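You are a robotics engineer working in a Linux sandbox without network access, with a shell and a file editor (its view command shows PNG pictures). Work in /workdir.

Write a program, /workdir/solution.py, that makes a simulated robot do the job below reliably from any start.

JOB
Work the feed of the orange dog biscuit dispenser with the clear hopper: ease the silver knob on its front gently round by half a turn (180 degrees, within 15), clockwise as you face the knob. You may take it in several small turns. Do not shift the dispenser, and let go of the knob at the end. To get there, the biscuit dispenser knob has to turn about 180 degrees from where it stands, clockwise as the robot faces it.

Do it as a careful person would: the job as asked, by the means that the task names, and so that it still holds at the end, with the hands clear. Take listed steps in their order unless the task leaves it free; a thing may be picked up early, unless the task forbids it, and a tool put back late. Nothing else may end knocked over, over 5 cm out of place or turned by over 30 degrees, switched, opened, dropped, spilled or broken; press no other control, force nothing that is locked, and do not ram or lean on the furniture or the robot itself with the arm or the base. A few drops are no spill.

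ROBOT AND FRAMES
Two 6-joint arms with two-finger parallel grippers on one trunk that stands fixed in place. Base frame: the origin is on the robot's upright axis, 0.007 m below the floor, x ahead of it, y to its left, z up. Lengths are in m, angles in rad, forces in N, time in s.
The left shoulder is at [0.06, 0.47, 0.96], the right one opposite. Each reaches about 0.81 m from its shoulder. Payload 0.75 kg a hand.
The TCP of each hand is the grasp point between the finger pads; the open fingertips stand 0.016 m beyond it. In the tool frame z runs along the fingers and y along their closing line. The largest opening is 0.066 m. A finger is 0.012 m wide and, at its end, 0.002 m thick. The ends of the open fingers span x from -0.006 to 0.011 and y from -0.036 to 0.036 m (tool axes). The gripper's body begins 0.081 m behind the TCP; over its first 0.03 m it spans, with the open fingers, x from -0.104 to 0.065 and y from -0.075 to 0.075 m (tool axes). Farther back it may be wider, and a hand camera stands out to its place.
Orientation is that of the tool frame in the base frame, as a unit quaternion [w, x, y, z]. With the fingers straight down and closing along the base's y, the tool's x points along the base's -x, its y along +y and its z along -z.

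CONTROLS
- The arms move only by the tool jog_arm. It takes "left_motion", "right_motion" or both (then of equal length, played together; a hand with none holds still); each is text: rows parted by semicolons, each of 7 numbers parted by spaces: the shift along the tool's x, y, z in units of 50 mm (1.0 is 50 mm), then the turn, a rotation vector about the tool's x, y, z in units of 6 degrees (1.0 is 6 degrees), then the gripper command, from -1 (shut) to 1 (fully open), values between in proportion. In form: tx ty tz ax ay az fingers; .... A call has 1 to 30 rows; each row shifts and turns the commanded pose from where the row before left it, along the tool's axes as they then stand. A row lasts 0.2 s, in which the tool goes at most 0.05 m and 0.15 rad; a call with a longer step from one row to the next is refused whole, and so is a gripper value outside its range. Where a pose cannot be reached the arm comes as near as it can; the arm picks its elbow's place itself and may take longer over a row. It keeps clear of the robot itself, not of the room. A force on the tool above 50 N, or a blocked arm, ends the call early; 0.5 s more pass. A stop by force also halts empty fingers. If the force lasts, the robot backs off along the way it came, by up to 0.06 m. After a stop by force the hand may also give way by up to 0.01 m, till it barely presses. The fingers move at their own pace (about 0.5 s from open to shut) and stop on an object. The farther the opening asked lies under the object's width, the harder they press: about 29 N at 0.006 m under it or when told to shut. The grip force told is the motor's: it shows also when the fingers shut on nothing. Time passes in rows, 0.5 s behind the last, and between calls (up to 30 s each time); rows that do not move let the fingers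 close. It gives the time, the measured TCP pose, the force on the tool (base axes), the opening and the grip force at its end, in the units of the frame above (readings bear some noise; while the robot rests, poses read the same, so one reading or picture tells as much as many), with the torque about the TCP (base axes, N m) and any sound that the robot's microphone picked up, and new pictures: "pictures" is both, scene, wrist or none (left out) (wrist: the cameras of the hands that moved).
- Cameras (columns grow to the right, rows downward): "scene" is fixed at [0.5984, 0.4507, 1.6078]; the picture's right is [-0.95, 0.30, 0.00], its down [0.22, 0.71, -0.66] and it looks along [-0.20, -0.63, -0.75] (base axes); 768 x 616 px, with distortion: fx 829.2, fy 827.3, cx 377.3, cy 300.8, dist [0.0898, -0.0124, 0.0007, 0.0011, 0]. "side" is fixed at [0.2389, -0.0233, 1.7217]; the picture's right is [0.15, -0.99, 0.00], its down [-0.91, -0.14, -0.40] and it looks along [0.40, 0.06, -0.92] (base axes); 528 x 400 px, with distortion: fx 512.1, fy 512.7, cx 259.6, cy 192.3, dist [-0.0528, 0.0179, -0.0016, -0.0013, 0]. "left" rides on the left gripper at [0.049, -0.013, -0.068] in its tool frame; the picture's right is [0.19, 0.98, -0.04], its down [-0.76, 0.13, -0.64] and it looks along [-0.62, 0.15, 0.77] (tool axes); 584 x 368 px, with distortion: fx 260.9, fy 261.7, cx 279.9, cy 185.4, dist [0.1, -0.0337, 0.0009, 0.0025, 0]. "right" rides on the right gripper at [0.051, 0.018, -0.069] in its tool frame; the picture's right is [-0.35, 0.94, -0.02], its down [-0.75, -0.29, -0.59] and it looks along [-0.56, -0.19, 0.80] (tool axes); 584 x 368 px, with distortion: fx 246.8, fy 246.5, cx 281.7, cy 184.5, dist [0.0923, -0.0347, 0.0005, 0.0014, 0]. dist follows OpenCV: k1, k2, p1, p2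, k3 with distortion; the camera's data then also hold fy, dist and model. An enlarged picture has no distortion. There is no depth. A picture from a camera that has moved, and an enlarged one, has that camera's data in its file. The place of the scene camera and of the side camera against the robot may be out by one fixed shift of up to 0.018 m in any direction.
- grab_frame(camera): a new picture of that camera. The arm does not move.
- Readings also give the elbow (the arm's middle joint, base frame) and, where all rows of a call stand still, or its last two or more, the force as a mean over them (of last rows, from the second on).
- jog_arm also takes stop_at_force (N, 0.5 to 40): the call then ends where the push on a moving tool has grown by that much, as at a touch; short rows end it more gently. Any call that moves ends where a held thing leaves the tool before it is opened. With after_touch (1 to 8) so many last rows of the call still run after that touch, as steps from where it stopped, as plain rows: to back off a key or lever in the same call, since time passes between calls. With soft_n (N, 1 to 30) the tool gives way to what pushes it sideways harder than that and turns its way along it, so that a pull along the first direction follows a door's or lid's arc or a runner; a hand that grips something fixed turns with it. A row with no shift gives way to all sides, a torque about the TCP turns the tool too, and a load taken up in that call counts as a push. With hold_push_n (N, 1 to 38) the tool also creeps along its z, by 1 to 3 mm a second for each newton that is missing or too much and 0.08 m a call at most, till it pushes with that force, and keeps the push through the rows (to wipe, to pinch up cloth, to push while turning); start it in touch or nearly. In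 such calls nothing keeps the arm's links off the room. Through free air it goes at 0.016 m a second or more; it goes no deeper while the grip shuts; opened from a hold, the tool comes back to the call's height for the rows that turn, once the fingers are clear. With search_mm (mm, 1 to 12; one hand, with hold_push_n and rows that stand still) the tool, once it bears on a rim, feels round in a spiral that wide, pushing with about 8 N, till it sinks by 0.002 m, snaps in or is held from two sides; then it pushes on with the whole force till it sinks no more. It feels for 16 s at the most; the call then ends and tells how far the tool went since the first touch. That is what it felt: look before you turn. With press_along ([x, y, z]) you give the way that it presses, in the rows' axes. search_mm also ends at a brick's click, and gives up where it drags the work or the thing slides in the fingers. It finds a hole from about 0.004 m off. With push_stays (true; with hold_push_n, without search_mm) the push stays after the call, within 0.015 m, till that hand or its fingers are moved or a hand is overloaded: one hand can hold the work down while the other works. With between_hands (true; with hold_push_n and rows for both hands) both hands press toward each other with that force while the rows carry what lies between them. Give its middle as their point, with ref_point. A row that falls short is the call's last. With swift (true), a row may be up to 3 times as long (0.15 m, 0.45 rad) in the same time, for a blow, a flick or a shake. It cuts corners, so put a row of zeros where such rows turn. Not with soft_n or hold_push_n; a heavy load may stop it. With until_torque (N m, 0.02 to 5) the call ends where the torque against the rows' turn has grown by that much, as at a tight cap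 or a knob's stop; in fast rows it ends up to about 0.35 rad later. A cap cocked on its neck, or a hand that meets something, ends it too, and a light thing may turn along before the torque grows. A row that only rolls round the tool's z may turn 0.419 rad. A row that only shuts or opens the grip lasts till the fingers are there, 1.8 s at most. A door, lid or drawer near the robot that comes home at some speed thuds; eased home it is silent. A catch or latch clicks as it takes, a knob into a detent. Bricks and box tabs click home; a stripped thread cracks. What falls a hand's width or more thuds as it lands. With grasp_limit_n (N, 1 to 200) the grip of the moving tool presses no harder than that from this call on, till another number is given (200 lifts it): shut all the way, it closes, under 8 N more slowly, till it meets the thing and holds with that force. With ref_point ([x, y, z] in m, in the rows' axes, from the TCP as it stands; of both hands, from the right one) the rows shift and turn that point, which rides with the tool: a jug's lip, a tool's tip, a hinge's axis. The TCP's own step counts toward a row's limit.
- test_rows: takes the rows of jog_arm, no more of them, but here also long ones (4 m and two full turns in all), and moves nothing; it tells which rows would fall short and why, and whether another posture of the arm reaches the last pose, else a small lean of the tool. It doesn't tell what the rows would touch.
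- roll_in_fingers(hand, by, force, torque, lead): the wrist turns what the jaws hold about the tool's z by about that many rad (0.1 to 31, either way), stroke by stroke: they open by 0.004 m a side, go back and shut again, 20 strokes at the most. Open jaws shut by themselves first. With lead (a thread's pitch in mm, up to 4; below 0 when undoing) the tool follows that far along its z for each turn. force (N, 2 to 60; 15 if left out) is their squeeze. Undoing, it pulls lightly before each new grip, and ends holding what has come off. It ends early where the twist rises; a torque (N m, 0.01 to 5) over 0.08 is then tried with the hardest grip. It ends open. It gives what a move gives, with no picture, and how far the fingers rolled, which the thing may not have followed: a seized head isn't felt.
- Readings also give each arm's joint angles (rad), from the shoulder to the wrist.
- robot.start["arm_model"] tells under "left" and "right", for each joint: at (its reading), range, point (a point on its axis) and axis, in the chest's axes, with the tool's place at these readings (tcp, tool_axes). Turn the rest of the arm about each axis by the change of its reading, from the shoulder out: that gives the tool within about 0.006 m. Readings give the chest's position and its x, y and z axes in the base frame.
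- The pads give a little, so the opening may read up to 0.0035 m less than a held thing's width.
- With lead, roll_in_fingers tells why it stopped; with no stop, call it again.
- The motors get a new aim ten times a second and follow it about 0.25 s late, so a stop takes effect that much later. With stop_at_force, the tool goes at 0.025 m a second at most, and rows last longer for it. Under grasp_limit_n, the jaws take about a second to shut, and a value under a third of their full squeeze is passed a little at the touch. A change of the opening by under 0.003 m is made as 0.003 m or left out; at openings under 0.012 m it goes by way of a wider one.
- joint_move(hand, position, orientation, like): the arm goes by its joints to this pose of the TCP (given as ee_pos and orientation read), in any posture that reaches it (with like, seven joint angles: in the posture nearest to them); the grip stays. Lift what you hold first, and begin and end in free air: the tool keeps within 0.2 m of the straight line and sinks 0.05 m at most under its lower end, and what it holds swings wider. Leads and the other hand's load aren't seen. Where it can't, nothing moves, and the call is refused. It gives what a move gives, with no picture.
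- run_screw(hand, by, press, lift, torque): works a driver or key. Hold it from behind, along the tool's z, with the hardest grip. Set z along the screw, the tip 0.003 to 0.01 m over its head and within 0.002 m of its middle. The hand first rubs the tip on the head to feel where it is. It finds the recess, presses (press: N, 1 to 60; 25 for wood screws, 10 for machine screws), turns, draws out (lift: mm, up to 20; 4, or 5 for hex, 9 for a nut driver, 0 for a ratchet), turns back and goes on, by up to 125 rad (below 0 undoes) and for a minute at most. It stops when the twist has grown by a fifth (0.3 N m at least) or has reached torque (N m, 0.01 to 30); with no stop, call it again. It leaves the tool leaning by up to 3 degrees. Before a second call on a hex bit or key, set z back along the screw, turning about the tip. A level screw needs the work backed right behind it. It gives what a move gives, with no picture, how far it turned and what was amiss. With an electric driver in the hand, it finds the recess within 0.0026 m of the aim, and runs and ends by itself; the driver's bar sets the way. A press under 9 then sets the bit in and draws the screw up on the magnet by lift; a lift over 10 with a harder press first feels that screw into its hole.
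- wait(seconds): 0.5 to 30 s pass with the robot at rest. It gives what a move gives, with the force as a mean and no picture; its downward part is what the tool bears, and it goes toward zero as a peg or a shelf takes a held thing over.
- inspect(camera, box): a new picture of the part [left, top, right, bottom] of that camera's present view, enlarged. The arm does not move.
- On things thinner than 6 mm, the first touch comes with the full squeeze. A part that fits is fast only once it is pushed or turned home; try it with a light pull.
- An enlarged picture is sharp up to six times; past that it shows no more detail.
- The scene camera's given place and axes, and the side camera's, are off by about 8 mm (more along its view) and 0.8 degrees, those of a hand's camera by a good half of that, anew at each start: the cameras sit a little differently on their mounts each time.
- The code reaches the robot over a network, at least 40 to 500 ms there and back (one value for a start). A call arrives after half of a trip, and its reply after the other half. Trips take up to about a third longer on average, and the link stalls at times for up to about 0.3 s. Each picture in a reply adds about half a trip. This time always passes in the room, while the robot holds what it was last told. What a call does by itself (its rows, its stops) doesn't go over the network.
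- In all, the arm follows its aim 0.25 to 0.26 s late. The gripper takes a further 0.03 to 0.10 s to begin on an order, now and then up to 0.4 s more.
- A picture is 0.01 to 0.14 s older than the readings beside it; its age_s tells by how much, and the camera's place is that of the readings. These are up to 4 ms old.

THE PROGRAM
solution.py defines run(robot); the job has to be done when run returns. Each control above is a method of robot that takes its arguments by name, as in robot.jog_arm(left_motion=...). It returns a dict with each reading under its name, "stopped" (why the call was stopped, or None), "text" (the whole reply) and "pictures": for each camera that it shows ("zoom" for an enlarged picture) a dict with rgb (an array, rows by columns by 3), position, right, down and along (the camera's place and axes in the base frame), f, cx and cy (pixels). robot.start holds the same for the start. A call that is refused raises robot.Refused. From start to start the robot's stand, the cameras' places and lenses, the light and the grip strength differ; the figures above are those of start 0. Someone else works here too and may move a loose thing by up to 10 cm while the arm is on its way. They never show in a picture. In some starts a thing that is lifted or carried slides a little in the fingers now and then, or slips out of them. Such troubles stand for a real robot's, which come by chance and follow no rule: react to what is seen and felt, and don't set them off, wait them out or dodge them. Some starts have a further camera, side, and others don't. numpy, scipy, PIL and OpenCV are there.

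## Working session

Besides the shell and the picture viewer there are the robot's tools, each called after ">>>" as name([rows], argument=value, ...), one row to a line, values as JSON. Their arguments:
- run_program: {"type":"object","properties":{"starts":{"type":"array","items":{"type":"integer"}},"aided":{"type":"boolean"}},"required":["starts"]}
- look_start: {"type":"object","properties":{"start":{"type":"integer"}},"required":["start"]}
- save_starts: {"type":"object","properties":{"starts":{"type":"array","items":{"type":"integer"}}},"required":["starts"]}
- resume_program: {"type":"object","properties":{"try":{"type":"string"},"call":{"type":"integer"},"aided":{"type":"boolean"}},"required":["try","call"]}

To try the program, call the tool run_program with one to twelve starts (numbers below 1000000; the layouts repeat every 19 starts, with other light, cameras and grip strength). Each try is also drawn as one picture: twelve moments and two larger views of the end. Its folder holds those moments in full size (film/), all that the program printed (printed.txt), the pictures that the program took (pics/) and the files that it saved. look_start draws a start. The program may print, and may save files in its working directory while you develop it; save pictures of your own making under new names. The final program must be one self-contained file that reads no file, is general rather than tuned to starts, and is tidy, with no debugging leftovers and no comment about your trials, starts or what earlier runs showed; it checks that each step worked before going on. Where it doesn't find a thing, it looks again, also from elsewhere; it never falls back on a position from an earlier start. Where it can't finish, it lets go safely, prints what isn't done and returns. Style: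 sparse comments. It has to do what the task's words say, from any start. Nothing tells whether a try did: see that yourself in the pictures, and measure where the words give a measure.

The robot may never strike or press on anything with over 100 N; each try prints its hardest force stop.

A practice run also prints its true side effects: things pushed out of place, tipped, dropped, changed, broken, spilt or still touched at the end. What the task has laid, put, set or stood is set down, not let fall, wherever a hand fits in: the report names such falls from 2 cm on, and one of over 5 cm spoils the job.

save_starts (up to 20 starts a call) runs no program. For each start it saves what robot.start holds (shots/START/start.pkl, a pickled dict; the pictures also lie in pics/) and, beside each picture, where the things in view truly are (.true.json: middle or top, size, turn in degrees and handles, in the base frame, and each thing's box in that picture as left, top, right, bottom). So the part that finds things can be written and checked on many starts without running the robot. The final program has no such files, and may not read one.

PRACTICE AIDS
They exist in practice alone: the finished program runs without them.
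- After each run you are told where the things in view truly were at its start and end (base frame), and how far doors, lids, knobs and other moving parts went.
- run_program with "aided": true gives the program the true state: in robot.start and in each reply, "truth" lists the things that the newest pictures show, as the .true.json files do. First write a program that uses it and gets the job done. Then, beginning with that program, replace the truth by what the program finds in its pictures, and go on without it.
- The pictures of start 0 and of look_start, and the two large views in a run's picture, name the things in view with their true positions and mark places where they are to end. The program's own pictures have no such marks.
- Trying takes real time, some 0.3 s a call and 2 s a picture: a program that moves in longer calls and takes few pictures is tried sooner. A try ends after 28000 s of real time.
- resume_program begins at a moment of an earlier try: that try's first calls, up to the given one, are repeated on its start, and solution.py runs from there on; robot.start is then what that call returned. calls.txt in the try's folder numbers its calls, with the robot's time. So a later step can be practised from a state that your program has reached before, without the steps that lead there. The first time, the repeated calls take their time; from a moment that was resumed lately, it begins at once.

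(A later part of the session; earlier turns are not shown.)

>>> run_program(starts=[2090,2091,2092,2093,2094,2095,2096,2097,2098,2099])

```text
start 2090: the program ran to its end; ended at 58 s after 39 calls; force stops 0; side effects: none; picture: runs/018_start2090/film.png
truly, at the start (base frame, m): biscuit dispenser knob middle [0.687, -0.014, 0.982], turned to 0.0 degrees (shut 0.0, open 360.0); sown seed pot middle [0.546, -0.181, 0.917], turned 96.0 degrees; sown seed pot middle [0.559, -0.308, 0.917], turned 88.0 degrees
truly, at the end (base frame, m): biscuit dispenser knob middle [0.689, -0.015, 0.982], turned to 179.8 degrees (shut 0.0, open 360.0); biscuit dispenser middle [0.708, -0.021, 1.044], turned -109.0 degrees; bottle capper bell middle [0.768, 0.196, 1.144], slid to 0.0 (shut 0.0, open 0.02); sown seed pot middle [0.546, -0.181, 0.917], turned 96.0 degrees; cider bottle middle [0.764, 0.328, 0.982], turned -135.0 degrees; sown seed pot middle [0.559, -0.308, 0.917], turned 88.0 degrees; cider bottle middle [0.866, 0.309, 0.982], turned -107.0 degrees
truly, parts that move: biscuit dispenser knob turns from 0 (shut) to 360 (open) degrees: 0 at the start, 0 to 179.8 on the way, 179.8 at the end; bottle capper bell slides from 0 (shut) to 20 (open) mm: 0 at the start, 0 to 0 on the way, 0 at the end; heated propagator switch turns from -12 (shut) to 12 (open) degrees: -12 at the start, -12 to -12 on the way, -12 at the end; heated propagator lid turns from 0 (shut) to 62 (open) degrees: -0 at the start, -0 to -0 on the way, -0 at the end
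Done: the knob is turned 180 degrees clockwise and released.

start 2091: the program ran to its end; ended at 55 s after 39 calls; force stops 0; side effects: none; picture: runs/018_start2091/film.png
truly, at the start (base frame, m): biscuit dispenser knob middle [0.722, -0.021, 0.976], turned to 0.0 degrees (shut 0.0, open 360.0); sown seed pot middle [0.546, -0.298, 0.911], turned 80.0 degrees; sown seed pot middle [0.643, -0.225, 0.911], turned 106.0 degrees; sown seed pot middle [0.643, -0.415, 0.911], turned 71.0 degrees; heated propagator switch middle [0.742, -0.323, 0.91], turned to -12.0 degrees (shut -12.0, open 12.0)
truly, at the end (base frame, m): biscuit dispenser knob middle [0.722, -0.021, 0.976], turned to 178.8 degrees (shut 0.0, open 360.0); biscuit dispenser middle [0.742, -0.015, 1.038], turned -74.0 degrees; sown seed pot middle [0.643, -0.225, 0.911], turned 106.0 degrees; sown seed pot middle [0.546, -0.298, 0.911], turned 80.0 degrees; bottle capper bell middle [0.791, 0.207, 1.138], slid to 0.0 (shut 0.0, open 0.02); heated propagator switch middle [0.742, -0.323, 0.91], turned to -12.0 degrees (shut -12.0, open 12.0); heated propagator lid middle [0.876, -0.323, 0.998], turned to -0.0 degrees (shut 0.0, open 62.0); bottle capper lever middle [0.743, 0.207, 1.37], turned to -0.0 degrees (shut 0.0, open 50.0); sown seed pot middle [0.643, -0.415, 0.911], turned 71.0 degrees; heated propagator middle [0.862, -0.323, 0.886], turned -90.0 degrees
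truly, parts that move: biscuit dispenser knob turns from 0 (shut) to 360 (open) degrees: 0 at the start, 0 to 178.8 on the way, 178.8 at the end; heated propagator switch turns from -12 (shut) to 12 (open) degrees: -12 at the start, -12 to -12 on the way, -12 at the end; heated propagator lid turns from 0 (shut) to 62 (open) degrees: -0 at the start, -0 to -0 on the way, -0 at the end; bottle capper bell slides from 0 (shut) to 20 (open) mm: 0 at the start, 0 to 0 on the way, 0 at the end; bottle capper lever turns from 0 (shut) to 50 (open) degrees: -0 at the start, -0 to -0 on the way, -0 at the end
Done: the knob is turned 178 degrees clockwise and released.

start 2092: the program ran to its end; ended at 64 s after 37 calls; force stops 0; side effects: none; picture: runs/018_start2092/film.png
truly, at the start (base frame, m): biscuit dispenser knob middle [0.637, -0.082, 0.971], turned to -0.0 degrees (shut 0.0, open 360.0); sown seed pot middle [0.456, -0.36, 0.906], turned 63.0 degrees; sown seed pot middle [0.55, -0.272, 0.906], turned 72.0 degrees; sown seed pot middle [0.541, -0.421, 0.906], turned 55.0 degrees; biscuit dispenser middle [0.658, -0.081, 1.034], turned -87.0 degrees
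truly, at the end (base frame, m): biscuit dispenser knob middle [0.637, -0.082, 0.971], turned to 178.8 degrees (shut 0.0, open 360.0); biscuit dispenser middle [0.658, -0.081, 1.034], turned -87.0 degrees; sown seed pot middle [0.55, -0.272, 0.906], turned 72.0 degrees; sown seed pot middle [0.456, -0.36, 0.906], turned 63.0 degrees; bottle capper lever middle [0.675, 0.137, 1.365], turned to -0.0 degrees (shut 0.0, open 50.0); heated propagator switch middle [0.645, -0.392, 0.905], turned to -12.0 degrees (shut -12.0, open 12.0); sown seed pot middle [0.541, -0.421, 0.906], turned 55.0 degrees; heated propagator lid middle [0.78, -0.399, 0.993], turned to -0.0 degrees (shut 0.0, open 62.0)
truly, parts that move: biscuit dispenser knob turns from 0 (shut) to 360 (open) degrees: -0 at the start, -0 to 178.8 on the way, 178.8 at the end; heated propagator switch turns from -12 (shut) to 12 (open) degrees: -12 at the start, -12 to -12 on the way, -12 at the end; heated propagator lid turns from 0 (shut) to 62 (open) degrees: -0 at the start, -0 to -0 on the way, -0 at the end; bottle capper bell slides from 0 (shut) to 20 (open) mm: 0 at the start, 0 to 0 on the way, 0 at the end; bottle capper lever turns from 0 (shut) to 50 (open) degrees: -0 at the start, -0 to -0 on the way, -0 at the end
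Done: the knob is turned 178 degrees clockwise and released.

start 2093: the program ran to its end; ended at 62 s after 37 calls; force stops 0; side effects: none; picture: runs/018_start2093/film.png
truly, at the start (base frame, m): biscuit dispenser knob middle [0.648, -0.059, 0.977], turned to -0.0 degrees (shut 0.0, open 360.0); sown seed pot middle [0.553, -0.22, 0.912], turned 98.0 degrees; sown seed pot middle [0.486, -0.346, 0.912], turned 52.0 degrees; biscuit dispenser middle [0.669, -0.056, 1.039], turned -83.0 degrees; sown seed pot middle [0.543, -0.486, 0.912], turned 62.0 degrees; bottle capper bell middle [0.702, 0.169, 1.139], slid to 0.0 (shut 0.0, open 0.02); heated propagator switch middle [0.664, -0.362, 0.911], turned to -12.0 degrees (shut -12.0, open 12.0)
truly, at the end (base frame, m): biscuit dispenser knob middle [0.648, -0.058, 0.977], turned to 178.4 degrees (shut 0.0, open 360.0); biscuit dispenser middle [0.669, -0.056, 1.039], turned -83.0 degrees; sown seed pot middle [0.553, -0.22, 0.912], turned 98.0 degrees; bottle capper bell middle [0.702, 0.169, 1.139], slid to 0.0 (shut 0.0, open 0.02); sown seed pot middle [0.486, -0.346, 0.912], turned 52.0 degrees; bottle capper lever middle [0.654, 0.168, 1.371], turned to -0.0 degrees (shut 0.0, open 50.0); heated propagator switch middle [0.664, -0.362, 0.911], turned to -12.0 degrees (shut -12.0, open 12.0); heated propagator lid middle [0.798, -0.359, 0.999], turned to -0.0 degrees (shut 0.0, open 62.0)
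truly, parts that move: biscuit dispenser knob turns from 0 (shut) to 360 (open) degrees: -0 at the start, -0 to 178.4 on the way, 178.4 at the end; bottle capper bell slides from 0 (shut) to 20 (open) mm: 0 at the start, 0 to 0 on the way, 0 at the end; heated propagator switch turns from -12 (shut) to 12 (open) degrees: -12 at the start, -12 to -12 on the way, -12 at the end; heated propagator lid turns from 0 (shut) to 62 (open) degrees: -0 at the start, -0 to -0 on the way, -0 at the end; bottle capper lever turns from 0 (shut) to 50 (open) degrees: -0 at the start, -0 to -0 on the way, -0 at the end
Done: the knob is turned 178 degrees clockwise and released.

start 2094: the program ran to its end; ended at 56 s after 40 calls; force stops 0; side effects: none; picture: runs/018_start2094/film.png
truly, at the start (base frame, m): biscuit dispenser knob middle [0.637, 0.061, 0.967], turned to -0.0 degrees (shut 0.0, open 360.0); sown seed pot middle [0.512, -0.076, 0.902], turned 107.0 degrees; sown seed pot middle [0.47, -0.255, 0.902], turned 133.0 degrees; bottle capper bell middle [0.689, 0.276, 1.13], slid to 0.0 (shut 0.0, open 0.02); sown seed pot middle [0.475, -0.38, 0.902], turned 94.0 degrees; bottle capper lever middle [0.641, 0.274, 1.361], turned to -0.0 degrees (shut 0.0, open 50.0); biscuit dispenser middle [0.657, 0.056, 1.03], turned -105.0 degrees; cider bottle middle [0.648, 0.404, 0.967], turned -50.0 degrees
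truly, at the end (base frame, m): biscuit dispenser knob middle [0.637, 0.061, 0.967], turned to 180.0 degrees (shut 0.0, open 360.0); biscuit dispenser middle [0.658, 0.055, 1.03], turned -105.0 degrees; bottle capper bell middle [0.689, 0.276, 1.13], slid to 0.0 (shut 0.0, open 0.02); sown seed pot middle [0.512, -0.076, 0.902], turned 107.0 degrees; bottle capper lever middle [0.641, 0.274, 1.361], turned to -0.0 degrees (shut 0.0, open 50.0); sown seed pot middle [0.47, -0.255, 0.902], turned 133.0 degrees; sown seed pot middle [0.475, -0.38, 0.902], turned 94.0 degrees; cider bottle middle [0.648, 0.404, 0.967], turned -50.0 degrees; cider bottle middle [0.766, 0.418, 0.967], turned -38.0 degrees; heated propagator switch middle [0.659, -0.256, 0.901], turned to -12.0 degrees (shut -12.0, open 12.0)
truly, parts that move: biscuit dispenser knob turns from 0 (shut) to 360 (open) degrees: -0 at the start, -0 to 180 on the way, 180 at the end; bottle capper bell slides from 0 (shut) to 20 (open) mm: 0 at the start, 0 to 0 on the way, 0 at the end; bottle capper lever turns from 0 (shut) to 50 (open) degrees: -0 at the start, -0 to -0 on the way, -0 at the end; heated propagator switch turns from -12 (shut) to 12 (open) degrees: -12 at the start, -12 to -12 on the way, -12 at the end; heated propagator lid turns from 0 (shut) to 62 (open) degrees: -0 at the start, -0 to -0 on the way, -0 at the end
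Done: the knob is turned 181 degrees clockwise and released.

start 2095: the program ran to its end; ended at 65 s after 37 calls; force stops 0; side effects: none; picture: runs/018_start2095/film.png
truly, at the start (base frame, m): biscuit dispenser knob middle [0.494, 0.016, 0.967], turned to -0.0 degrees (shut 0.0, open 360.0); paper log press plate middle [0.508, 0.777, 1.022], slid to 0.0 (shut 0.0, open 0.1); sown seed pot middle [0.344, -0.12, 0.902], turned 80.0 degrees; paper log press lever middle [0.518, 0.743, 1.308], turned to 0.0 degrees (shut 0.0, open 85.0); cider bottle middle [0.495, 0.511, 0.967], turned -64.0 degrees; sown seed pot middle [0.462, -0.238, 0.902], turned 118.0 degrees; soaked paper wad middle [0.286, 0.961, 0.892], turned 97.0 degrees; biscuit dispenser middle [0.514, 0.023, 1.03], turned -73.0 degrees; cider bottle middle [0.606, 0.569, 0.967], turned -25.0 degrees; cider bottle middle [0.489, 0.416, 0.967], turned -105.0 degrees; soaking tub middle [0.28, 1.011, 0.877], turned -83.0 degrees; heated propagator switch middle [0.551, -0.266, 0.901], turned to -12.0 degrees (shut -12.0, open 12.0); soaked paper wad middle [0.274, 1.06, 0.892], turned 97.0 degrees; sown seed pot middle [0.442, -0.426, 0.902], turned 152.0 degrees; third right small parts cabinet drawer middle [0.506, 1.093, 0.954], slid to 0.0 (shut 0.0, open 0.125); bottle capper bell middle [0.537, 0.266, 1.13], slid to 0.0 (shut 0.0, open 0.02)
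truly, at the end (base frame, m): biscuit dispenser knob middle [0.493, 0.017, 0.967], turned to 175.5 degrees (shut 0.0, open 360.0); biscuit dispenser middle [0.514, 0.023, 1.03], turned -74.0 degrees; sown seed pot middle [0.344, -0.12, 0.902], turned 80.0 degrees; bottle capper bell middle [0.537, 0.266, 1.13], slid to 0.0 (shut 0.0, open 0.02); sown seed pot middle [0.462, -0.238, 0.902], turned 118.0 degrees; bottle capper lever middle [0.489, 0.26, 1.361], turned to -0.0 degrees (shut 0.0, open 50.0); cider bottle middle [0.489, 0.416, 0.967], turned -105.0 degrees; heated propagator switch middle [0.551, -0.266, 0.901], turned to -12.0 degrees (shut -12.0, open 12.0); cider bottle middle [0.495, 0.511, 0.967], turned -64.0 degrees; heated propagator lid middle [0.684, -0.25, 0.989], turned to -0.0 degrees (shut 0.0, open 62.0)
truly, parts that move: biscuit dispenser knob turns from 0 (shut) to 360 (open) degrees: -0 at the start, -0 to 175.5 on the way, 175.5 at the end; paper log press plate slides from 0 (shut) to 100 (open) mm: 0 at the start, 0 to 0 on the way, 0 at the end; paper log press lever turns from 0 (shut) to 85 (open) degrees: 0 at the start, 0 to 0 on the way, 0 at the end; heated propagator switch turns from -12 (shut) to 12 (open) degrees: -12 at the start, -12 to -12 on the way, -12 at the end; third right small parts cabinet drawer slides from 0 (shut) to 125 (open) mm: 0 at the start, 0 to 0 on the way, 0 at the end; bottle capper bell slides from 0 (shut) to 20 (open) mm: 0 at the start, 0 to 0 on the way, 0 at the end; bottle capper lever turns from 0 (shut) to 50 (open) degrees: -0 at the start, -0 to -0 on the way, -0 at the end; heated propagator lid turns from 0 (shut) to 62 (open) degrees: -0 at the start, -0 to -0 on the way, -0 at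 the end
Done: the knob is turned 176 degrees clockwise and released.

start 2096: the program ran to its end; ended at 75 s after 37 calls; force stops 0; side effects: none; picture: runs/018_start2096/film.png
truly, at the start (base frame, m): biscuit dispenser knob middle [0.646, 0.044, 0.966], turned to 0.0 degrees (shut 0.0, open 360.0); sown seed pot middle [0.486, -0.131, 0.901], turned 127.0 degrees; sown seed pot middle [0.5, -0.236, 0.901], turned 55.0 degrees; sown seed pot middle [0.49, -0.382, 0.901], turned 70.0 degrees; biscuit dispenser middle [0.662, 0.058, 1.029], turned -50.0 degrees
truly, at the end (base frame, m): biscuit dispenser knob middle [0.646, 0.045, 0.966], turned to 174.7 degrees (shut 0.0, open 360.0); sown seed pot middle [0.486, -0.131, 0.901], turned 127.0 degrees; biscuit dispenser middle [0.662, 0.058, 1.029], turned -50.0 degrees; sown seed pot middle [0.5, -0.236, 0.901], turned 55.0 degrees; heated propagator switch middle [0.675, -0.255, 0.9], turned to -12.0 degrees (shut -12.0, open 12.0); heated propagator lid middle [0.809, -0.244, 0.988], turned to -0.0 degrees (shut 0.0, open 62.0); sown seed pot middle [0.49, -0.382, 0.901], turned 70.0 degrees; heated propagator middle [0.795, -0.245, 0.876], turned -85.0 degrees
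truly, parts that move: biscuit dispenser knob turns from 0 (shut) to 360 (open) degrees: 0 at the start, -0.8 to 174.7 on the way, 174.7 at the end; heated propagator switch turns from -12 (shut) to 12 (open) degrees: -12 at the start, -12 to -12 on the way, -12 at the end; heated propagator lid turns from 0 (shut) to 62 (open) degrees: -0 at the start, -0 to -0 on the way, -0 at the end; bottle capper bell slides from 0 (shut) to 20 (open) mm: 0 at the start, 0 to 0 on the way, 0 at the end
Done: the knob is turned 176 degrees clockwise and released.

start 2097: the program ran to its end; ended at 59 s after 39 calls; force stops 0; side effects: none; picture: runs/018_start2097/film.png
truly, at the start (base frame, m): biscuit dispenser knob middle [0.521, 0.006, 0.966], turned to 0.0 degrees (shut 0.0, open 360.0); sown seed pot middle [0.406, -0.124, 0.901], turned 51.0 degrees; sown seed pot middle [0.41, -0.237, 0.901], turned 48.0 degrees; bottle capper bell middle [0.597, 0.228, 1.128], slid to 0.0 (shut 0.0, open 0.02); biscuit dispenser middle [0.542, 0.003, 1.028], turned -97.0 degrees; sown seed pot middle [0.395, -0.35, 0.901], turned 123.0 degrees; cider bottle middle [0.602, 0.366, 0.966], turned -126.0 degrees; bottle capper lever middle [0.549, 0.229, 1.36], turned to -0.0 degrees (shut 0.0, open 50.0); heated propagator switch middle [0.538, -0.301, 0.9], turned to -12.0 degrees (shut -12.0, open 12.0); cider bottle middle [0.573, 0.469, 0.966], turned -89.0 degrees
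truly, at the end (base frame, m): biscuit dispenser knob middle [0.521, 0.006, 0.966], turned to 180.8 degrees (shut 0.0, open 360.0); biscuit dispenser middle [0.542, 0.003, 1.028], turned -97.0 degrees; sown seed pot middle [0.406, -0.124, 0.901], turned 51.0 degrees; bottle capper bell middle [0.597, 0.228, 1.128], slid to 0.0 (shut 0.0, open 0.02); sown seed pot middle [0.395, -0.35, 0.901], turned 123.0 degrees; sown seed pot middle [0.41, -0.237, 0.901], turned 48.0 degrees; bottle capper lever middle [0.549, 0.229, 1.36], turned to -0.0 degrees (shut 0.0, open 50.0); heated propagator switch middle [0.538, -0.301, 0.9], turned to -12.0 degrees (shut -12.0, open 12.0); cider bottle middle [0.602, 0.366, 0.966], turned -126.0 degrees
truly, parts that move: biscuit dispenser knob turns from 0 (shut) to 360 (open) degrees: 0 at the start, -0.8 to 180.8 on the way, 180.8 at the end; bottle capper bell slides from 0 (shut) to 20 (open) mm: 0 at the start, 0 to 0 on the way, 0 at the end; bottle capper lever turns from 0 (shut) to 50 (open) degrees: -0 at the start, -0 to -0 on the way, -0 at the end; heated propagator switch turns from -12 (shut) to 12 (open) degrees: -12 at the start, -12 to -12 on the way, -12 at the end; heated propagator lid turns from 0 (shut) to 62 (open) degrees: -0 at the start, -0 to -0 on the way, -0 at the end
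Done: the knob is turned 181 degrees clockwise and released.

start 2098: the program ran to its end; ended at 78 s after 47 calls; force stops 0; side effects: none; picture: runs/018_start2098/film.png
truly, at the start (base frame, m): biscuit dispenser knob middle [0.645, 0.099, 0.974], turned to 0.0 degrees (shut 0.0, open 360.0); sown seed pot middle [0.491, -0.095, 0.909], turned 94.0 degrees; sown seed pot middle [0.564, -0.205, 0.909], turned 91.0 degrees; bottle capper bell middle [0.681, 0.318, 1.137], slid to 0.0 (shut 0.0, open 0.02); biscuit dispenser middle [0.666, 0.096, 1.037], turned -99.0 degrees; sown seed pot middle [0.58, -0.318, 0.909], turned 94.0 degrees
truly, at the end (base frame, m): biscuit dispenser knob middle [0.645, 0.099, 0.974], turned to 182.1 degrees (shut 0.0, open 360.0); biscuit dispenser middle [0.666, 0.096, 1.037], turned -99.0 degrees; bottle capper bell middle [0.681, 0.318, 1.137], slid to 0.0 (shut 0.0, open 0.02); sown seed pot middle [0.491, -0.095, 0.909], turned 94.0 degrees; bottle capper lever middle [0.633, 0.313, 1.368], turned to -0.0 degrees (shut 0.0, open 50.0); sown seed pot middle [0.564, -0.205, 0.909], turned 91.0 degrees; cider bottle middle [0.665, 0.473, 0.974], turned -41.0 degrees; heated propagator switch middle [0.687, -0.214, 0.908], turned to -12.0 degrees (shut -12.0, open 12.0); sown seed pot middle [0.58, -0.318, 0.909], turned 94.0 degrees
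truly, parts that move: biscuit dispenser knob turns from 0 (shut) to 360 (open) degrees: 0 at the start, -0.2 to 182.1 on the way, 182.1 at the end; bottle capper bell slides from 0 (shut) to 20 (open) mm: 0 at the start, 0 to 0 on the way, 0 at the end; heated propagator switch turns from -12 (shut) to 12 (open) degrees: -12 at the start, -12 to -12 on the way, -12 at the end; bottle capper lever turns from 0 (shut) to 50 (open) degrees: -0 at the start, -0 to -0 on the way, -0 at the end; heated propagator lid turns from 0 (shut) to 62 (open) degrees: -0 at the start, -0 to -0 on the way, -0 at the end
Done: the knob is turned 182 degrees clockwise and released.

start 2099: the program ran to its end; ended at 82 s after 59 calls; force stops 0; side effects: none; picture: runs/018_start2099/film.png
truly, at the start (base frame, m): biscuit dispenser knob middle [0.71, -0.044, 0.973], turned to -0.0 degrees (shut 0.0, open 360.0); sown seed pot middle [0.537, -0.288, 0.908], turned 99.0 degrees
truly, at the end (base frame, m): biscuit dispenser knob middle [0.71, -0.043, 0.973], turned to 181.1 degrees (shut 0.0, open 360.0); biscuit dispenser middle [0.731, -0.045, 1.036], turned -96.0 degrees; bottle capper bell middle [0.766, 0.175, 1.136], slid to 0.0 (shut 0.0, open 0.02); sown seed pot middle [0.537, -0.288, 0.908], turned 99.0 degrees; bottle capper lever middle [0.718, 0.174, 1.367], turned to -0.0 degrees (shut 0.0, open 50.0); sown seed pot middle [0.621, -0.364, 0.908], turned 110.0 degrees; heated propagator switch middle [0.732, -0.356, 0.907], turned to -12.0 degrees (shut -12.0, open 12.0); heated propagator lid middle [0.867, -0.352, 0.995], turned to -0.0 degrees (shut 0.0, open 62.0)
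truly, parts that move: biscuit dispenser knob turns from 0 (shut) to 360 (open) degrees: -0 at the start, -0 to 181.1 on the way, 181.1 at the end; heated propagator switch turns from -12 (shut) to 12 (open) degrees: -12 at the start, -12 to -12 on the way, -12 at the end; heated propagator lid turns from 0 (shut) to 62 (open) degrees: -0 at the start, -0 to -0 on the way, -0 at the end; bottle capper bell slides from 0 (shut) to 20 (open) mm: 0 at the start, 0 to 0 on the way, 0 at the end; bottle capper lever turns from 0 (shut) to 50 (open) degrees: -0 at the start, -0 to -0 on the way, -0 at the end
Done: the knob is turned 180 degrees clockwise and released.
```

>>> run_program(starts=[2100,2101,2102,2103,2104,2105,2106,2107,2108,38014,38016,38018])

```text
start 2100: the program ran to its end; ended at 52 s after 39 calls; force stops 0; side effects: none; picture: runs/019_start2100/film.png
truly, at the start (base frame, m): biscuit dispenser knob middle [0.645, 0.001, 0.982], turned to -0.0 degrees (shut 0.0, open 360.0); sown seed pot middle [0.479, -0.293, 0.917], turned 76.0 degrees; sown seed pot middle [0.579, -0.176, 0.917], turned 66.0 degrees; bottle capper bell middle [0.682, 0.233, 1.145], slid to 0.0 (shut 0.0, open 0.02); cider bottle middle [0.658, 0.366, 0.982], turned -118.0 degrees; bottle capper lever middle [0.634, 0.229, 1.376], turned to -0.0 degrees (shut 0.0, open 50.0); biscuit dispenser middle [0.666, 0.0, 1.045], turned -93.0 degrees
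truly, at the end (base frame, m): biscuit dispenser knob middle [0.645, 0.001, 0.982], turned to 181.0 degrees (shut 0.0, open 360.0); biscuit dispenser middle [0.666, 0.0, 1.045], turned -92.0 degrees; bottle capper bell middle [0.682, 0.233, 1.145], slid to 0.0 (shut 0.0, open 0.02); sown seed pot middle [0.579, -0.176, 0.917], turned 66.0 degrees; bottle capper lever middle [0.634, 0.229, 1.376], turned to -0.0 degrees (shut 0.0, open 50.0); sown seed pot middle [0.479, -0.293, 0.917], turned 76.0 degrees; cider bottle middle [0.658, 0.366, 0.982], turned -118.0 degrees; sown seed pot middle [0.543, -0.426, 0.917], turned 135.0 degrees; heated propagator switch middle [0.679, -0.299, 0.916], turned to -12.0 degrees (shut -12.0, open 12.0)
truly, parts that move: biscuit dispenser knob turns from 0 (shut) to 360 (open) degrees: -0 at the start, -0 to 181 on the way, 181 at the end; bottle capper bell slides from 0 (shut) to 20 (open) mm: 0 at the start, 0 to 0 on the way, 0 at the end; bottle capper lever turns from 0 (shut) to 50 (open) degrees: -0 at the start, -0 to -0 on the way, -0 at the end; heated propagator switch turns from -12 (shut) to 12 (open) degrees: -12 at the start, -12 to -12 on the way, -12 at the end; heated propagator lid turns from 0 (shut) to 62 (open) degrees: -0 at the start, -0 to -0 on the way, -0 at the end
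Done: the knob is turned 180 degrees clockwise and released.

start 2101: the program ran to its end; ended at 54 s after 39 calls; force stops 0; side effects: none; picture: runs/019_start2101/film.png
truly, at the start (base frame, m): biscuit dispenser knob middle [0.685, -0.056, 0.967], turned to -0.0 degrees (shut 0.0, open 360.0); sown seed pot middle [0.488, -0.354, 0.902], turned 49.0 degrees; sown seed pot middle [0.544, -0.254, 0.902], turned 29.0 degrees; sown seed pot middle [0.499, -0.471, 0.902], turned 112.0 degrees
truly, at the end (base frame, m): biscuit dispenser knob middle [0.685, -0.056, 0.967], turned to 178.7 degrees (shut 0.0, open 360.0); biscuit dispenser middle [0.706, -0.056, 1.03], turned -88.0 degrees; sown seed pot middle [0.544, -0.254, 0.902], turned 29.0 degrees; bottle capper bell middle [0.759, 0.171, 1.13], slid to 0.0 (shut 0.0, open 0.02); sown seed pot middle [0.488, -0.354, 0.902], turned 49.0 degrees; heated propagator switch middle [0.667, -0.353, 0.901], turned to -12.0 degrees (shut -12.0, open 12.0); heated propagator lid middle [0.801, -0.364, 0.989], turned to -0.0 degrees (shut 0.0, open 62.0); heated propagator middle [0.787, -0.363, 0.877], turned -95.0 degrees
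truly, parts that move: biscuit dispenser knob turns from 0 (shut) to 360 (open) degrees: -0 at the start, -0 to 178.7 on the way, 178.7 at the end; heated propagator switch turns from -12 (shut) to 12 (open) degrees: -12 at the start, -12 to -12 on the way, -12 at the end; heated propagator lid turns from 0 (shut) to 62 (open) degrees: -0 at the start, -0 to -0 on the way, -0 at the end; bottle capper bell slides from 0 (shut) to 20 (open) mm: 0 at the start, 0 to 0 on the way, 0 at the end
Done: the knob is turned 180 degrees clockwise and released.

start 2102: the program ran to its end; ended at 55 s after 37 calls; force stops 0; side effects: none; picture: runs/019_start2102/film.png
truly, at the start (base frame, m): biscuit dispenser knob middle [0.646, -0.018, 0.976], turned to -0.0 degrees (shut 0.0, open 360.0); sown seed pot middle [0.561, -0.248, 0.911], turned 89.0 degrees; sown seed pot middle [0.533, -0.353, 0.911], turned 95.0 degrees
truly, at the end (base frame, m): biscuit dispenser knob middle [0.646, -0.018, 0.976], turned to 178.1 degrees (shut 0.0, open 360.0); biscuit dispenser middle [0.666, -0.014, 1.038], turned -78.0 degrees; sown seed pot middle [0.561, -0.248, 0.911], turned 89.0 degrees; bottle capper bell middle [0.707, 0.222, 1.138], slid to 0.0 (shut 0.0, open 0.02); sown seed pot middle [0.533, -0.353, 0.911], turned 95.0 degrees; heated propagator switch middle [0.7, -0.31, 0.909], turned to -12.0 degrees (shut -12.0, open 12.0); heated propagator lid middle [0.834, -0.299, 0.997], turned to -0.0 degrees (shut 0.0, open 62.0); sown seed pot middle [0.623, -0.405, 0.911], turned 118.0 degrees
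truly, parts that move: biscuit dispenser knob turns from 0 (shut) to 360 (open) degrees: -0 at the start, -0 to 178.1 on the way, 178.1 at the end; bottle capper bell slides from 0 (shut) to 20 (open) mm: 0 at the start, 0 to 0 on the way, 0 at the end; heated propagator switch turns from -12 (shut) to 12 (open) degrees: -12 at the start, -12 to -12 on the way, -12 at the end; heated propagator lid turns from 0 (shut) to 62 (open) degrees: -0 at the start, -0 to -0 on the way, -0 at the end; bottle capper lever turns from 0 (shut) to 50 (open) degrees: -0 at the start, -0 to -0 on the way, -0 at the end
Done: the knob is turned 178 degrees clockwise and released.

start 2103: the program ran to its end; ended at 52 s after 35 calls; force stops 0; side effects: none; picture: runs/019_start2103/film.png
truly, at the start (base frame, m): biscuit dispenser knob middle [0.624, 0.03, 0.984], turned to -0.0 degrees (shut 0.0, open 360.0); sown seed pot middle [0.491, -0.165, 0.919], turned 68.0 degrees; sown seed pot middle [0.548, -0.279, 0.919], turned 136.0 degrees; sown seed pot middle [0.501, -0.371, 0.919], turned 99.0 degrees; biscuit dispenser middle [0.644, 0.035, 1.047], turned -77.0 degrees
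truly, at the end (base frame, m): biscuit dispenser knob middle [0.624, 0.031, 0.984], turned to 178.9 degrees (shut 0.0, open 360.0); biscuit dispenser middle [0.644, 0.035, 1.047], turned -77.0 degrees; sown seed pot middle [0.491, -0.165, 0.919], turned 68.0 degrees; sown seed pot middle [0.548, -0.279, 0.919], turned 136.0 degrees; heated propagator switch middle [0.676, -0.265, 0.918], turned to -12.0 degrees (shut -12.0, open 12.0); sown seed pot middle [0.501, -0.371, 0.919], turned 99.0 degrees; heated propagator lid middle [0.81, -0.254, 1.006], turned to -0.0 degrees (shut 0.0, open 62.0)
truly, parts that move: biscuit dispenser knob turns from 0 (shut) to 360 (open) degrees: -0 at the start, -0 to 178.9 on the way, 178.9 at the end; heated propagator switch turns from -12 (shut) to 12 (open) degrees: -12 at the start, -12 to -12 on the way, -12 at the end; heated propagator lid turns from 0 (shut) to 62 (open) degrees: -0 at the start, -0 to -0 on the way, -0 at the end; bottle capper bell slides from 0 (shut) to 20 (open) mm: 0 at the start, 0 to 0 on the way, 0 at the end
Done: the knob is turned 179 degrees clockwise and released.

start 2104: the program ran to its end; ended at 65 s after 38 calls; force stops 0; side effects: none; picture: runs/019_start2104/film.png
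truly, at the start (base frame, m): biscuit dispenser knob middle [0.727, 0.075, 0.972], turned to -0.0 degrees (shut 0.0, open 360.0); sown seed pot middle [0.566, -0.123, 0.907], turned 120.0 degrees; sown seed pot middle [0.653, -0.207, 0.907], turned 118.0 degrees
truly, at the end (base frame, m): biscuit dispenser knob middle [0.729, 0.075, 0.972], turned to 180.3 degrees (shut 0.0, open 360.0); biscuit dispenser middle [0.75, 0.074, 1.034], turned -93.0 degrees; bottle capper bell middle [0.774, 0.291, 1.134], slid to 0.0 (shut 0.0, open 0.02); sown seed pot middle [0.566, -0.123, 0.907], turned 120.0 degrees; bottle capper lever middle [0.726, 0.288, 1.365], turned to -0.0 degrees (shut 0.0, open 50.0); cider bottle middle [0.775, 0.411, 0.972], turned -105.0 degrees; sown seed pot middle [0.653, -0.207, 0.907], turned 118.0 degrees
truly, parts that move: biscuit dispenser knob turns from 0 (shut) to 360 (open) degrees: -0 at the start, -0 to 180.3 on the way, 180.3 at the end; bottle capper bell slides from 0 (shut) to 20 (open) mm: 0 at the start, 0 to 0 on the way, 0 at the end; heated propagator switch turns from -12 (shut) to 12 (open) degrees: -12 at the start, -12 to -12 on the way, -12 at the end; bottle capper lever turns from 0 (shut) to 50 (open) degrees: -0 at the start, -0 to -0 on the way, -0 at the end; heated propagator lid turns from 0 (shut) to 62 (open) degrees: -0 at the start, -0 to -0 on the way, -0 at the end
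Done: the knob is turned 180 degrees clockwise and released.

start 2105: the program ran to its end; ended at 59 s after 37 calls; force stops 0; side effects: none; picture: runs/019_start2105/film.png
truly, at the start (base frame, m): biscuit dispenser knob middle [0.628, -0.085, 0.981], turned to 0.0 degrees (shut 0.0, open 360.0); sown seed pot middle [0.448, -0.349, 0.916], turned 115.0 degrees; sown seed pot middle [0.549, -0.259, 0.916], turned 94.0 degrees; biscuit dispenser middle [0.648, -0.091, 1.044], turned -108.0 degrees; sown seed pot middle [0.498, -0.472, 0.916], turned 127.0 degrees; heated propagator switch middle [0.619, -0.391, 0.915], turned to -12.0 degrees (shut -12.0, open 12.0)
truly, at the end (base frame, m): biscuit dispenser knob middle [0.627, -0.085, 0.981], turned to 178.2 degrees (shut 0.0, open 360.0); biscuit dispenser middle [0.647, -0.092, 1.044], turned -108.0 degrees; bottle capper bell middle [0.729, 0.13, 1.144], slid to 0.0 (shut 0.0, open 0.02); sown seed pot middle [0.549, -0.259, 0.916], turned 94.0 degrees; bottle capper lever middle [0.681, 0.135, 1.375], turned to -0.0 degrees (shut 0.0, open 50.0); sown seed pot middle [0.448, -0.349, 0.916], turned 115.0 degrees; heated propagator switch middle [0.619, -0.391, 0.915], turned to -12.0 degrees (shut -12.0, open 12.0); cider bottle middle [0.748, 0.275, 0.981], turned -141.0 degrees
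truly, parts that move: biscuit dispenser knob turns from 0 (shut) to 360 (open) degrees: 0 at the start, 0 to 178.2 on the way, 178.2 at the end; heated propagator switch turns from -12 (shut) to 12 (open) degrees: -12 at the start, -12 to -12 on the way, -12 at the end; bottle capper bell slides from 0 (shut) to 20 (open) mm: 0 at the start, 0 to 0 on the way, 0 at the end; bottle capper lever turns from 0 (shut) to 50 (open) degrees: -0 at the start, -0 to -0 on the way, -0 at the end; heated propagator lid turns from 0 (shut) to 62 (open) degrees: -0 at the start, -0 to -0 on the way, -0 at the end
Done: the knob is turned 178 degrees clockwise and released.

start 2106: the program ran to its end; ended at 67 s after 45 calls; force stops 0; side effects: none; picture: runs/019_start2106/film.png
truly, at the start (base frame, m): biscuit dispenser knob middle [0.727, 0.037, 0.977], turned to 0.0 degrees (shut 0.0, open 360.0); sown seed pot middle [0.563, -0.211, 0.912], turned 42.0 degrees; sown seed pot middle [0.599, -0.092, 0.912], turned 82.0 degrees
truly, at the end (base frame, m): biscuit dispenser knob middle [0.729, 0.037, 0.977], turned to 181.1 degrees (shut 0.0, open 360.0); biscuit dispenser middle [0.75, 0.035, 1.039], turned -95.0 degrees; bottle capper bell middle [0.781, 0.266, 1.139], slid to 0.0 (shut 0.0, open 0.02); sown seed pot middle [0.599, -0.092, 0.912], turned 82.0 degrees; sown seed pot middle [0.563, -0.211, 0.912], turned 42.0 degrees; cider bottle middle [0.79, 0.386, 0.977], turned -74.0 degrees; heated propagator switch middle [0.756, -0.265, 0.911], turned to -12.0 degrees (shut -12.0, open 12.0)
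truly, parts that move: biscuit dispenser knob turns from 0 (shut) to 360 (open) degrees: 0 at the start, -1.1 to 181.1 on the way, 181.1 at the end; bottle capper bell slides from 0 (shut) to 20 (open) mm: 0 at the start, 0 to 0 on the way, 0 at the end; heated propagator switch turns from -12 (shut) to 12 (open) degrees: -12 at the start, -12 to -12 on the way, -12 at the end; bottle capper lever turns from 0 (shut) to 50 (open) degrees: -0 at the start, -0 to -0 on the way, -0 at the end; heated propagator lid turns from 0 (shut) to 62 (open) degrees: -0 at the start, -0 to -0 on the way, -0 at the end
Done: the knob is turned 181 degrees clockwise and released.

start 2107: the program ran to its end; ended at 55 s after 37 calls; force stops 0; side effects: none; picture: runs/019_start2107/film.png
truly, at the start (base frame, m): biscuit dispenser knob middle [0.667, -0.099, 0.968], turned to 0.0 degrees (shut 0.0, open 360.0); sown seed pot middle [0.496, -0.213, 0.903], turned 110.0 degrees; sown seed pot middle [0.53, -0.364, 0.903], turned 121.0 degrees; sown seed pot middle [0.443, -0.498, 0.903], turned 68.0 degrees
truly, at the end (base frame, m): biscuit dispenser knob middle [0.667, -0.099, 0.968], turned to 178.9 degrees (shut 0.0, open 360.0); biscuit dispenser middle [0.687, -0.104, 1.031], turned -105.0 degrees; sown seed pot middle [0.496, -0.213, 0.903], turned 110.0 degrees; bottle capper bell middle [0.754, 0.109, 1.131], slid to 0.0 (shut 0.0, open 0.02); bottle capper lever middle [0.706, 0.114, 1.362], turned to -0.0 degrees (shut 0.0, open 50.0); sown seed pot middle [0.53, -0.364, 0.903], turned 121.0 degrees; heated propagator switch middle [0.643, -0.412, 0.902], turned to -12.0 degrees (shut -12.0, open 12.0); cider bottle middle [0.77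, 0.258, 0.968], turned -105.0 degrees
truly, parts that move: biscuit dispenser knob turns from 0 (shut) to 360 (open) degrees: 0 at the start, 0 to 178.9 on the way, 178.9 at the end; bottle capper bell slides from 0 (shut) to 20 (open) mm: 0 at the start, 0 to 0 on the way, 0 at the end; heated propagator switch turns from -12 (shut) to 12 (open) degrees: -12 at the start, -12 to -12 on the way, -12 at the end; heated propagator lid turns from 0 (shut) to 62 (open) degrees: -0 at the start, -0 to -0 on the way, -0 at the end; bottle capper lever turns from 0 (shut) to 50 (open) degrees: -0 at the start, -0 to -0 on the way, -0 at the end
Done: the knob is turned 180 degrees clockwise and released.

start 2108: the program ran to its end; ended at 60 s after 37 calls; force stops 0; side effects: none; picture: runs/019_start2108/film.png
truly, at the start (base frame, m): biscuit dispenser knob middle [0.72, 0.045, 0.973], turned to 0.0 degrees (shut 0.0, open 360.0); sown seed pot middle [0.553, -0.237, 0.908], turned 40.0 degrees; sown seed pot middle [0.604, -0.095, 0.908], turned 104.0 degrees
truly, at the end (base frame, m): biscuit dispenser knob middle [0.721, 0.044, 0.973], turned to 179.3 degrees (shut 0.0, open 360.0); biscuit dispenser middle [0.742, 0.041, 1.036], turned -98.0 degrees; sown seed pot middle [0.604, -0.095, 0.908], turned 104.0 degrees; bottle capper lever middle [0.732, 0.259, 1.367], turned to -0.0 degrees (shut 0.0, open 50.0); sown seed pot middle [0.553, -0.237, 0.908], turned 40.0 degrees
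truly, parts that move: biscuit dispenser knob turns from 0 (shut) to 360 (open) degrees: 0 at the start, -1.9 to 179.5 on the way, 179.3 at the end; bottle capper lever turns from 0 (shut) to 50 (open) degrees: -0 at the start, -0 to -0 on the way, -0 at the end; heated propagator switch turns from -12 (shut) to 12 (open) degrees: -12 at the start, -12 to -12 on the way, -12 at the end; heated propagator lid turns from 0 (shut) to 62 (open) degrees: -0 at the start, -0 to -0 on the way, -0 at the end; bottle capper bell slides from 0 (shut) to 20 (open) mm: 0 at the start, 0 to 0 on the way, 0 at the end
Done: the knob is turned 179 degrees clockwise and released.

start 38014: the program ran to its end; ended at 70 s after 37 calls; force stops 0; side effects: none; picture: runs/019_start38014/film.png
truly, at the start (base frame, m): biscuit dispenser knob middle [0.727, 0.075, 0.972], turned to -0.0 degrees (shut 0.0, open 360.0); sown seed pot middle [0.566, -0.123, 0.907], turned 120.0 degrees; bottle capper bell middle [0.774, 0.291, 1.134], slid to 0.0 (shut 0.0, open 0.02); sown seed pot middle [0.653, -0.207, 0.907], turned 118.0 degrees
truly, at the end (base frame, m): biscuit dispenser knob middle [0.727, 0.074, 0.972], turned to 180.8 degrees (shut 0.0, open 360.0); biscuit dispenser middle [0.748, 0.074, 1.034], turned -92.0 degrees; bottle capper bell middle [0.774, 0.291, 1.134], slid to 0.0 (shut 0.0, open 0.02); sown seed pot middle [0.566, -0.123, 0.907], turned 120.0 degrees; bottle capper lever middle [0.726, 0.288, 1.365], turned to -0.0 degrees (shut 0.0, open 50.0); sown seed pot middle [0.653, -0.207, 0.907], turned 118.0 degrees; cider bottle middle [0.775, 0.411, 0.972], turned -105.0 degrees; heated propagator switch middle [0.761, -0.241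, 0.905], turned to -12.0 degrees (shut -12.0, open 12.0)
truly, parts that move: biscuit dispenser knob turns from 0 (shut) to 360 (open) degrees: -0 at the start, -0.1 to 180.8 on the way, 180.8 at the end; bottle capper bell slides from 0 (shut) to 20 (open) mm: 0 at the start, 0 to 0 on the way, 0 at the end; bottle capper lever turns from 0 (shut) to 50 (open) degrees: -0 at the start, -0 to -0 on the way, -0 at the end; heated propagator switch turns from -12 (shut) to 12 (open) degrees: -12 at the start, -12 to -12 on the way, -12 at the end; heated propagator lid turns from 0 (shut) to 62 (open) degrees: -0 at the start, -0 to -0 on the way, -0 at the end
Done: the knob is turned 181 degrees clockwise and released.

start 38016: the program ran to its end; ended at 54 s after 39 calls; force stops 0; side effects: none; picture: runs/019_start38016/film.png
truly, at the start (base frame, m): biscuit dispenser knob middle [0.727, 0.037, 0.977], turned to 0.0 degrees (shut 0.0, open 360.0); sown seed pot middle [0.563, -0.211, 0.912], turned 42.0 degrees; sown seed pot middle [0.599, -0.092, 0.912], turned 82.0 degrees
truly, at the end (base frame, m): biscuit dispenser knob middle [0.728, 0.037, 0.977], turned to 181.1 degrees (shut 0.0, open 360.0); biscuit dispenser middle [0.749, 0.035, 1.039], turned -95.0 degrees; bottle capper bell middle [0.781, 0.266, 1.139], slid to 0.0 (shut 0.0, open 0.02); sown seed pot middle [0.599, -0.092, 0.912], turned 82.0 degrees; sown seed pot middle [0.563, -0.211, 0.912], turned 42.0 degrees; cider bottle middle [0.79, 0.386, 0.977], turned -74.0 degrees; heated propagator switch middle [0.756, -0.265, 0.911], turned to -12.0 degrees (shut -12.0, open 12.0)
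truly, parts that move: biscuit dispenser knob turns from 0 (shut) to 360 (open) degrees: 0 at the start, -1.5 to 181.1 on the way, 181.1 at the end; bottle capper bell slides from 0 (shut) to 20 (open) mm: 0 at the start, 0 to 0 on the way, 0 at the end; heated propagator switch turns from -12 (shut) to 12 (open) degrees: -12 at the start, -12 to -12 on the way, -12 at the end; heated propagator lid turns from 0 (shut) to 62 (open) degrees: -0 at the start, -0 to -0 on the way, -0 at the end
Done: the knob is turned 181 degrees clockwise and released.

start 38018: the program ran to its end; ended at 61 s after 37 calls; force stops 0; side effects: none; picture: runs/019_start38018/film.png
truly, at the start (base frame, m): biscuit dispenser knob middle [0.72, 0.045, 0.973], turned to -0.0 degrees (shut 0.0, open 360.0); sown seed pot middle [0.553, -0.237, 0.908], turned 40.0 degrees; sown seed pot middle [0.604, -0.094, 0.908], turned 104.0 degrees
truly, at the end (base frame, m): biscuit dispenser knob middle [0.72, 0.045, 0.973], turned to 180.0 degrees (shut 0.0, open 360.0); biscuit dispenser middle [0.741, 0.042, 1.036], turned -98.0 degrees; bottle capper bell middle [0.78, 0.261, 1.136], slid to 0.0 (shut 0.0, open 0.02); sown seed pot middle [0.604, -0.094, 0.908], turned 104.0 degrees; bottle capper lever middle [0.732, 0.259, 1.367], turned to -0.0 degrees (shut 0.0, open 50.0); sown seed pot middle [0.553, -0.237, 0.908], turned 40.0 degrees; cider bottle middle [0.755, 0.433, 0.973], turned -101.0 degrees
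truly, parts that move: biscuit dispenser knob turns from 0 (shut) to 360 (open) degrees: -0 at the start, -0 to 180 on the way, 180 at the end; bottle capper bell slides from 0 (shut) to 20 (open) mm: 0 at the start, 0 to 0 on the way, 0 at the end; bottle capper lever turns from 0 (shut) to 50 (open) degrees: -0 at the start, -0 to -0 on the way, -0 at the end; heated propagator switch turns from -12 (shut) to 12 (open) degrees: -12 at the start, -12 to -12 on the way, -12 at the end; heated propagator lid turns from 0 (shut) to 62 (open) degrees: -0 at the start, -0 to -0 on the way, -0 at the end
Done: the knob is turned 180 degrees clockwise and released.
```

View /workdir/runs/019_start2106/film.png

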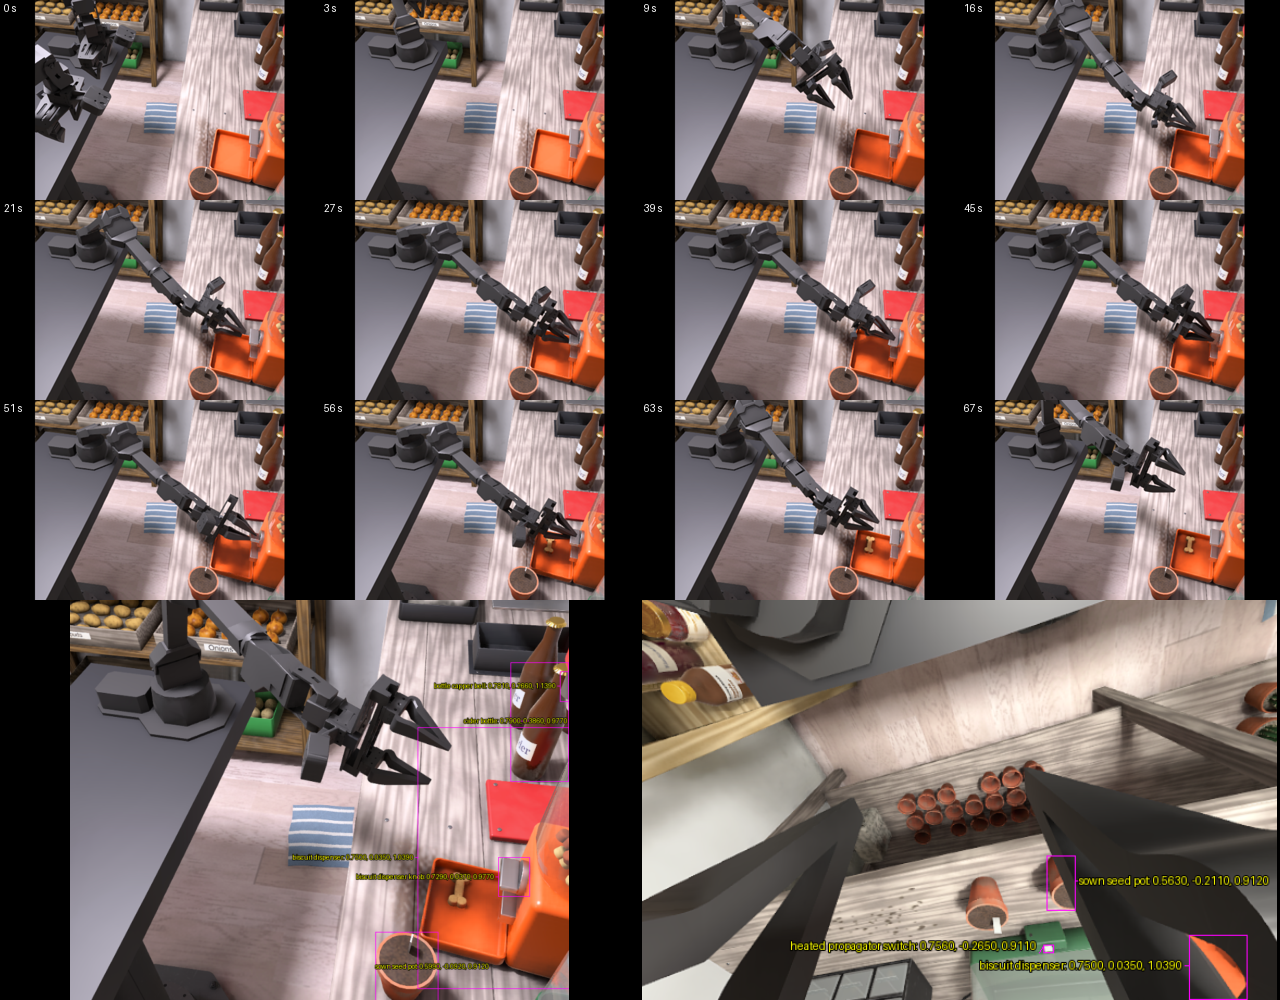

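```bash
cd /workdir && cmp dev/sol.py solution.py && echo identical && grep -n "#" solution.py | cut -c1-130; grep -c print solution.py
```

```text
identical
14:# Dispenser frame: origin on the knob's axis, x into the housing, z up.
15:# A box is (low corner, high corner, edge radius). Positive knob angles are clockwise.
24:# End of a finger in the tool frame, y from its pad: three corners at the tip, three behind.
34:# ---------------------------------------------------------------- geometry
141:# ---------------------------------------------------------------- vision
165:        # Of each pair, the first ignores shading and the second places edges without bias.
404:# ---------------------------------------------------------------- arm
426:        # How far each joint's command must lead it, going down and going up; updated at every move.
580:# ---------------------------------------------------------------- grasp planning
584:ROLL_ROOM = 112 * DEG  # any farther and the camera bracket nears the bench
585:SKEW_ALLOWED = 18 * DEG  # between pads and fin, where the wrist is at its stop
588:# A place to look from: back from the grasp, steeper, with this much of the housing beside the knob in view.
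692:# ---------------------------------------------------------------- the job
4
```

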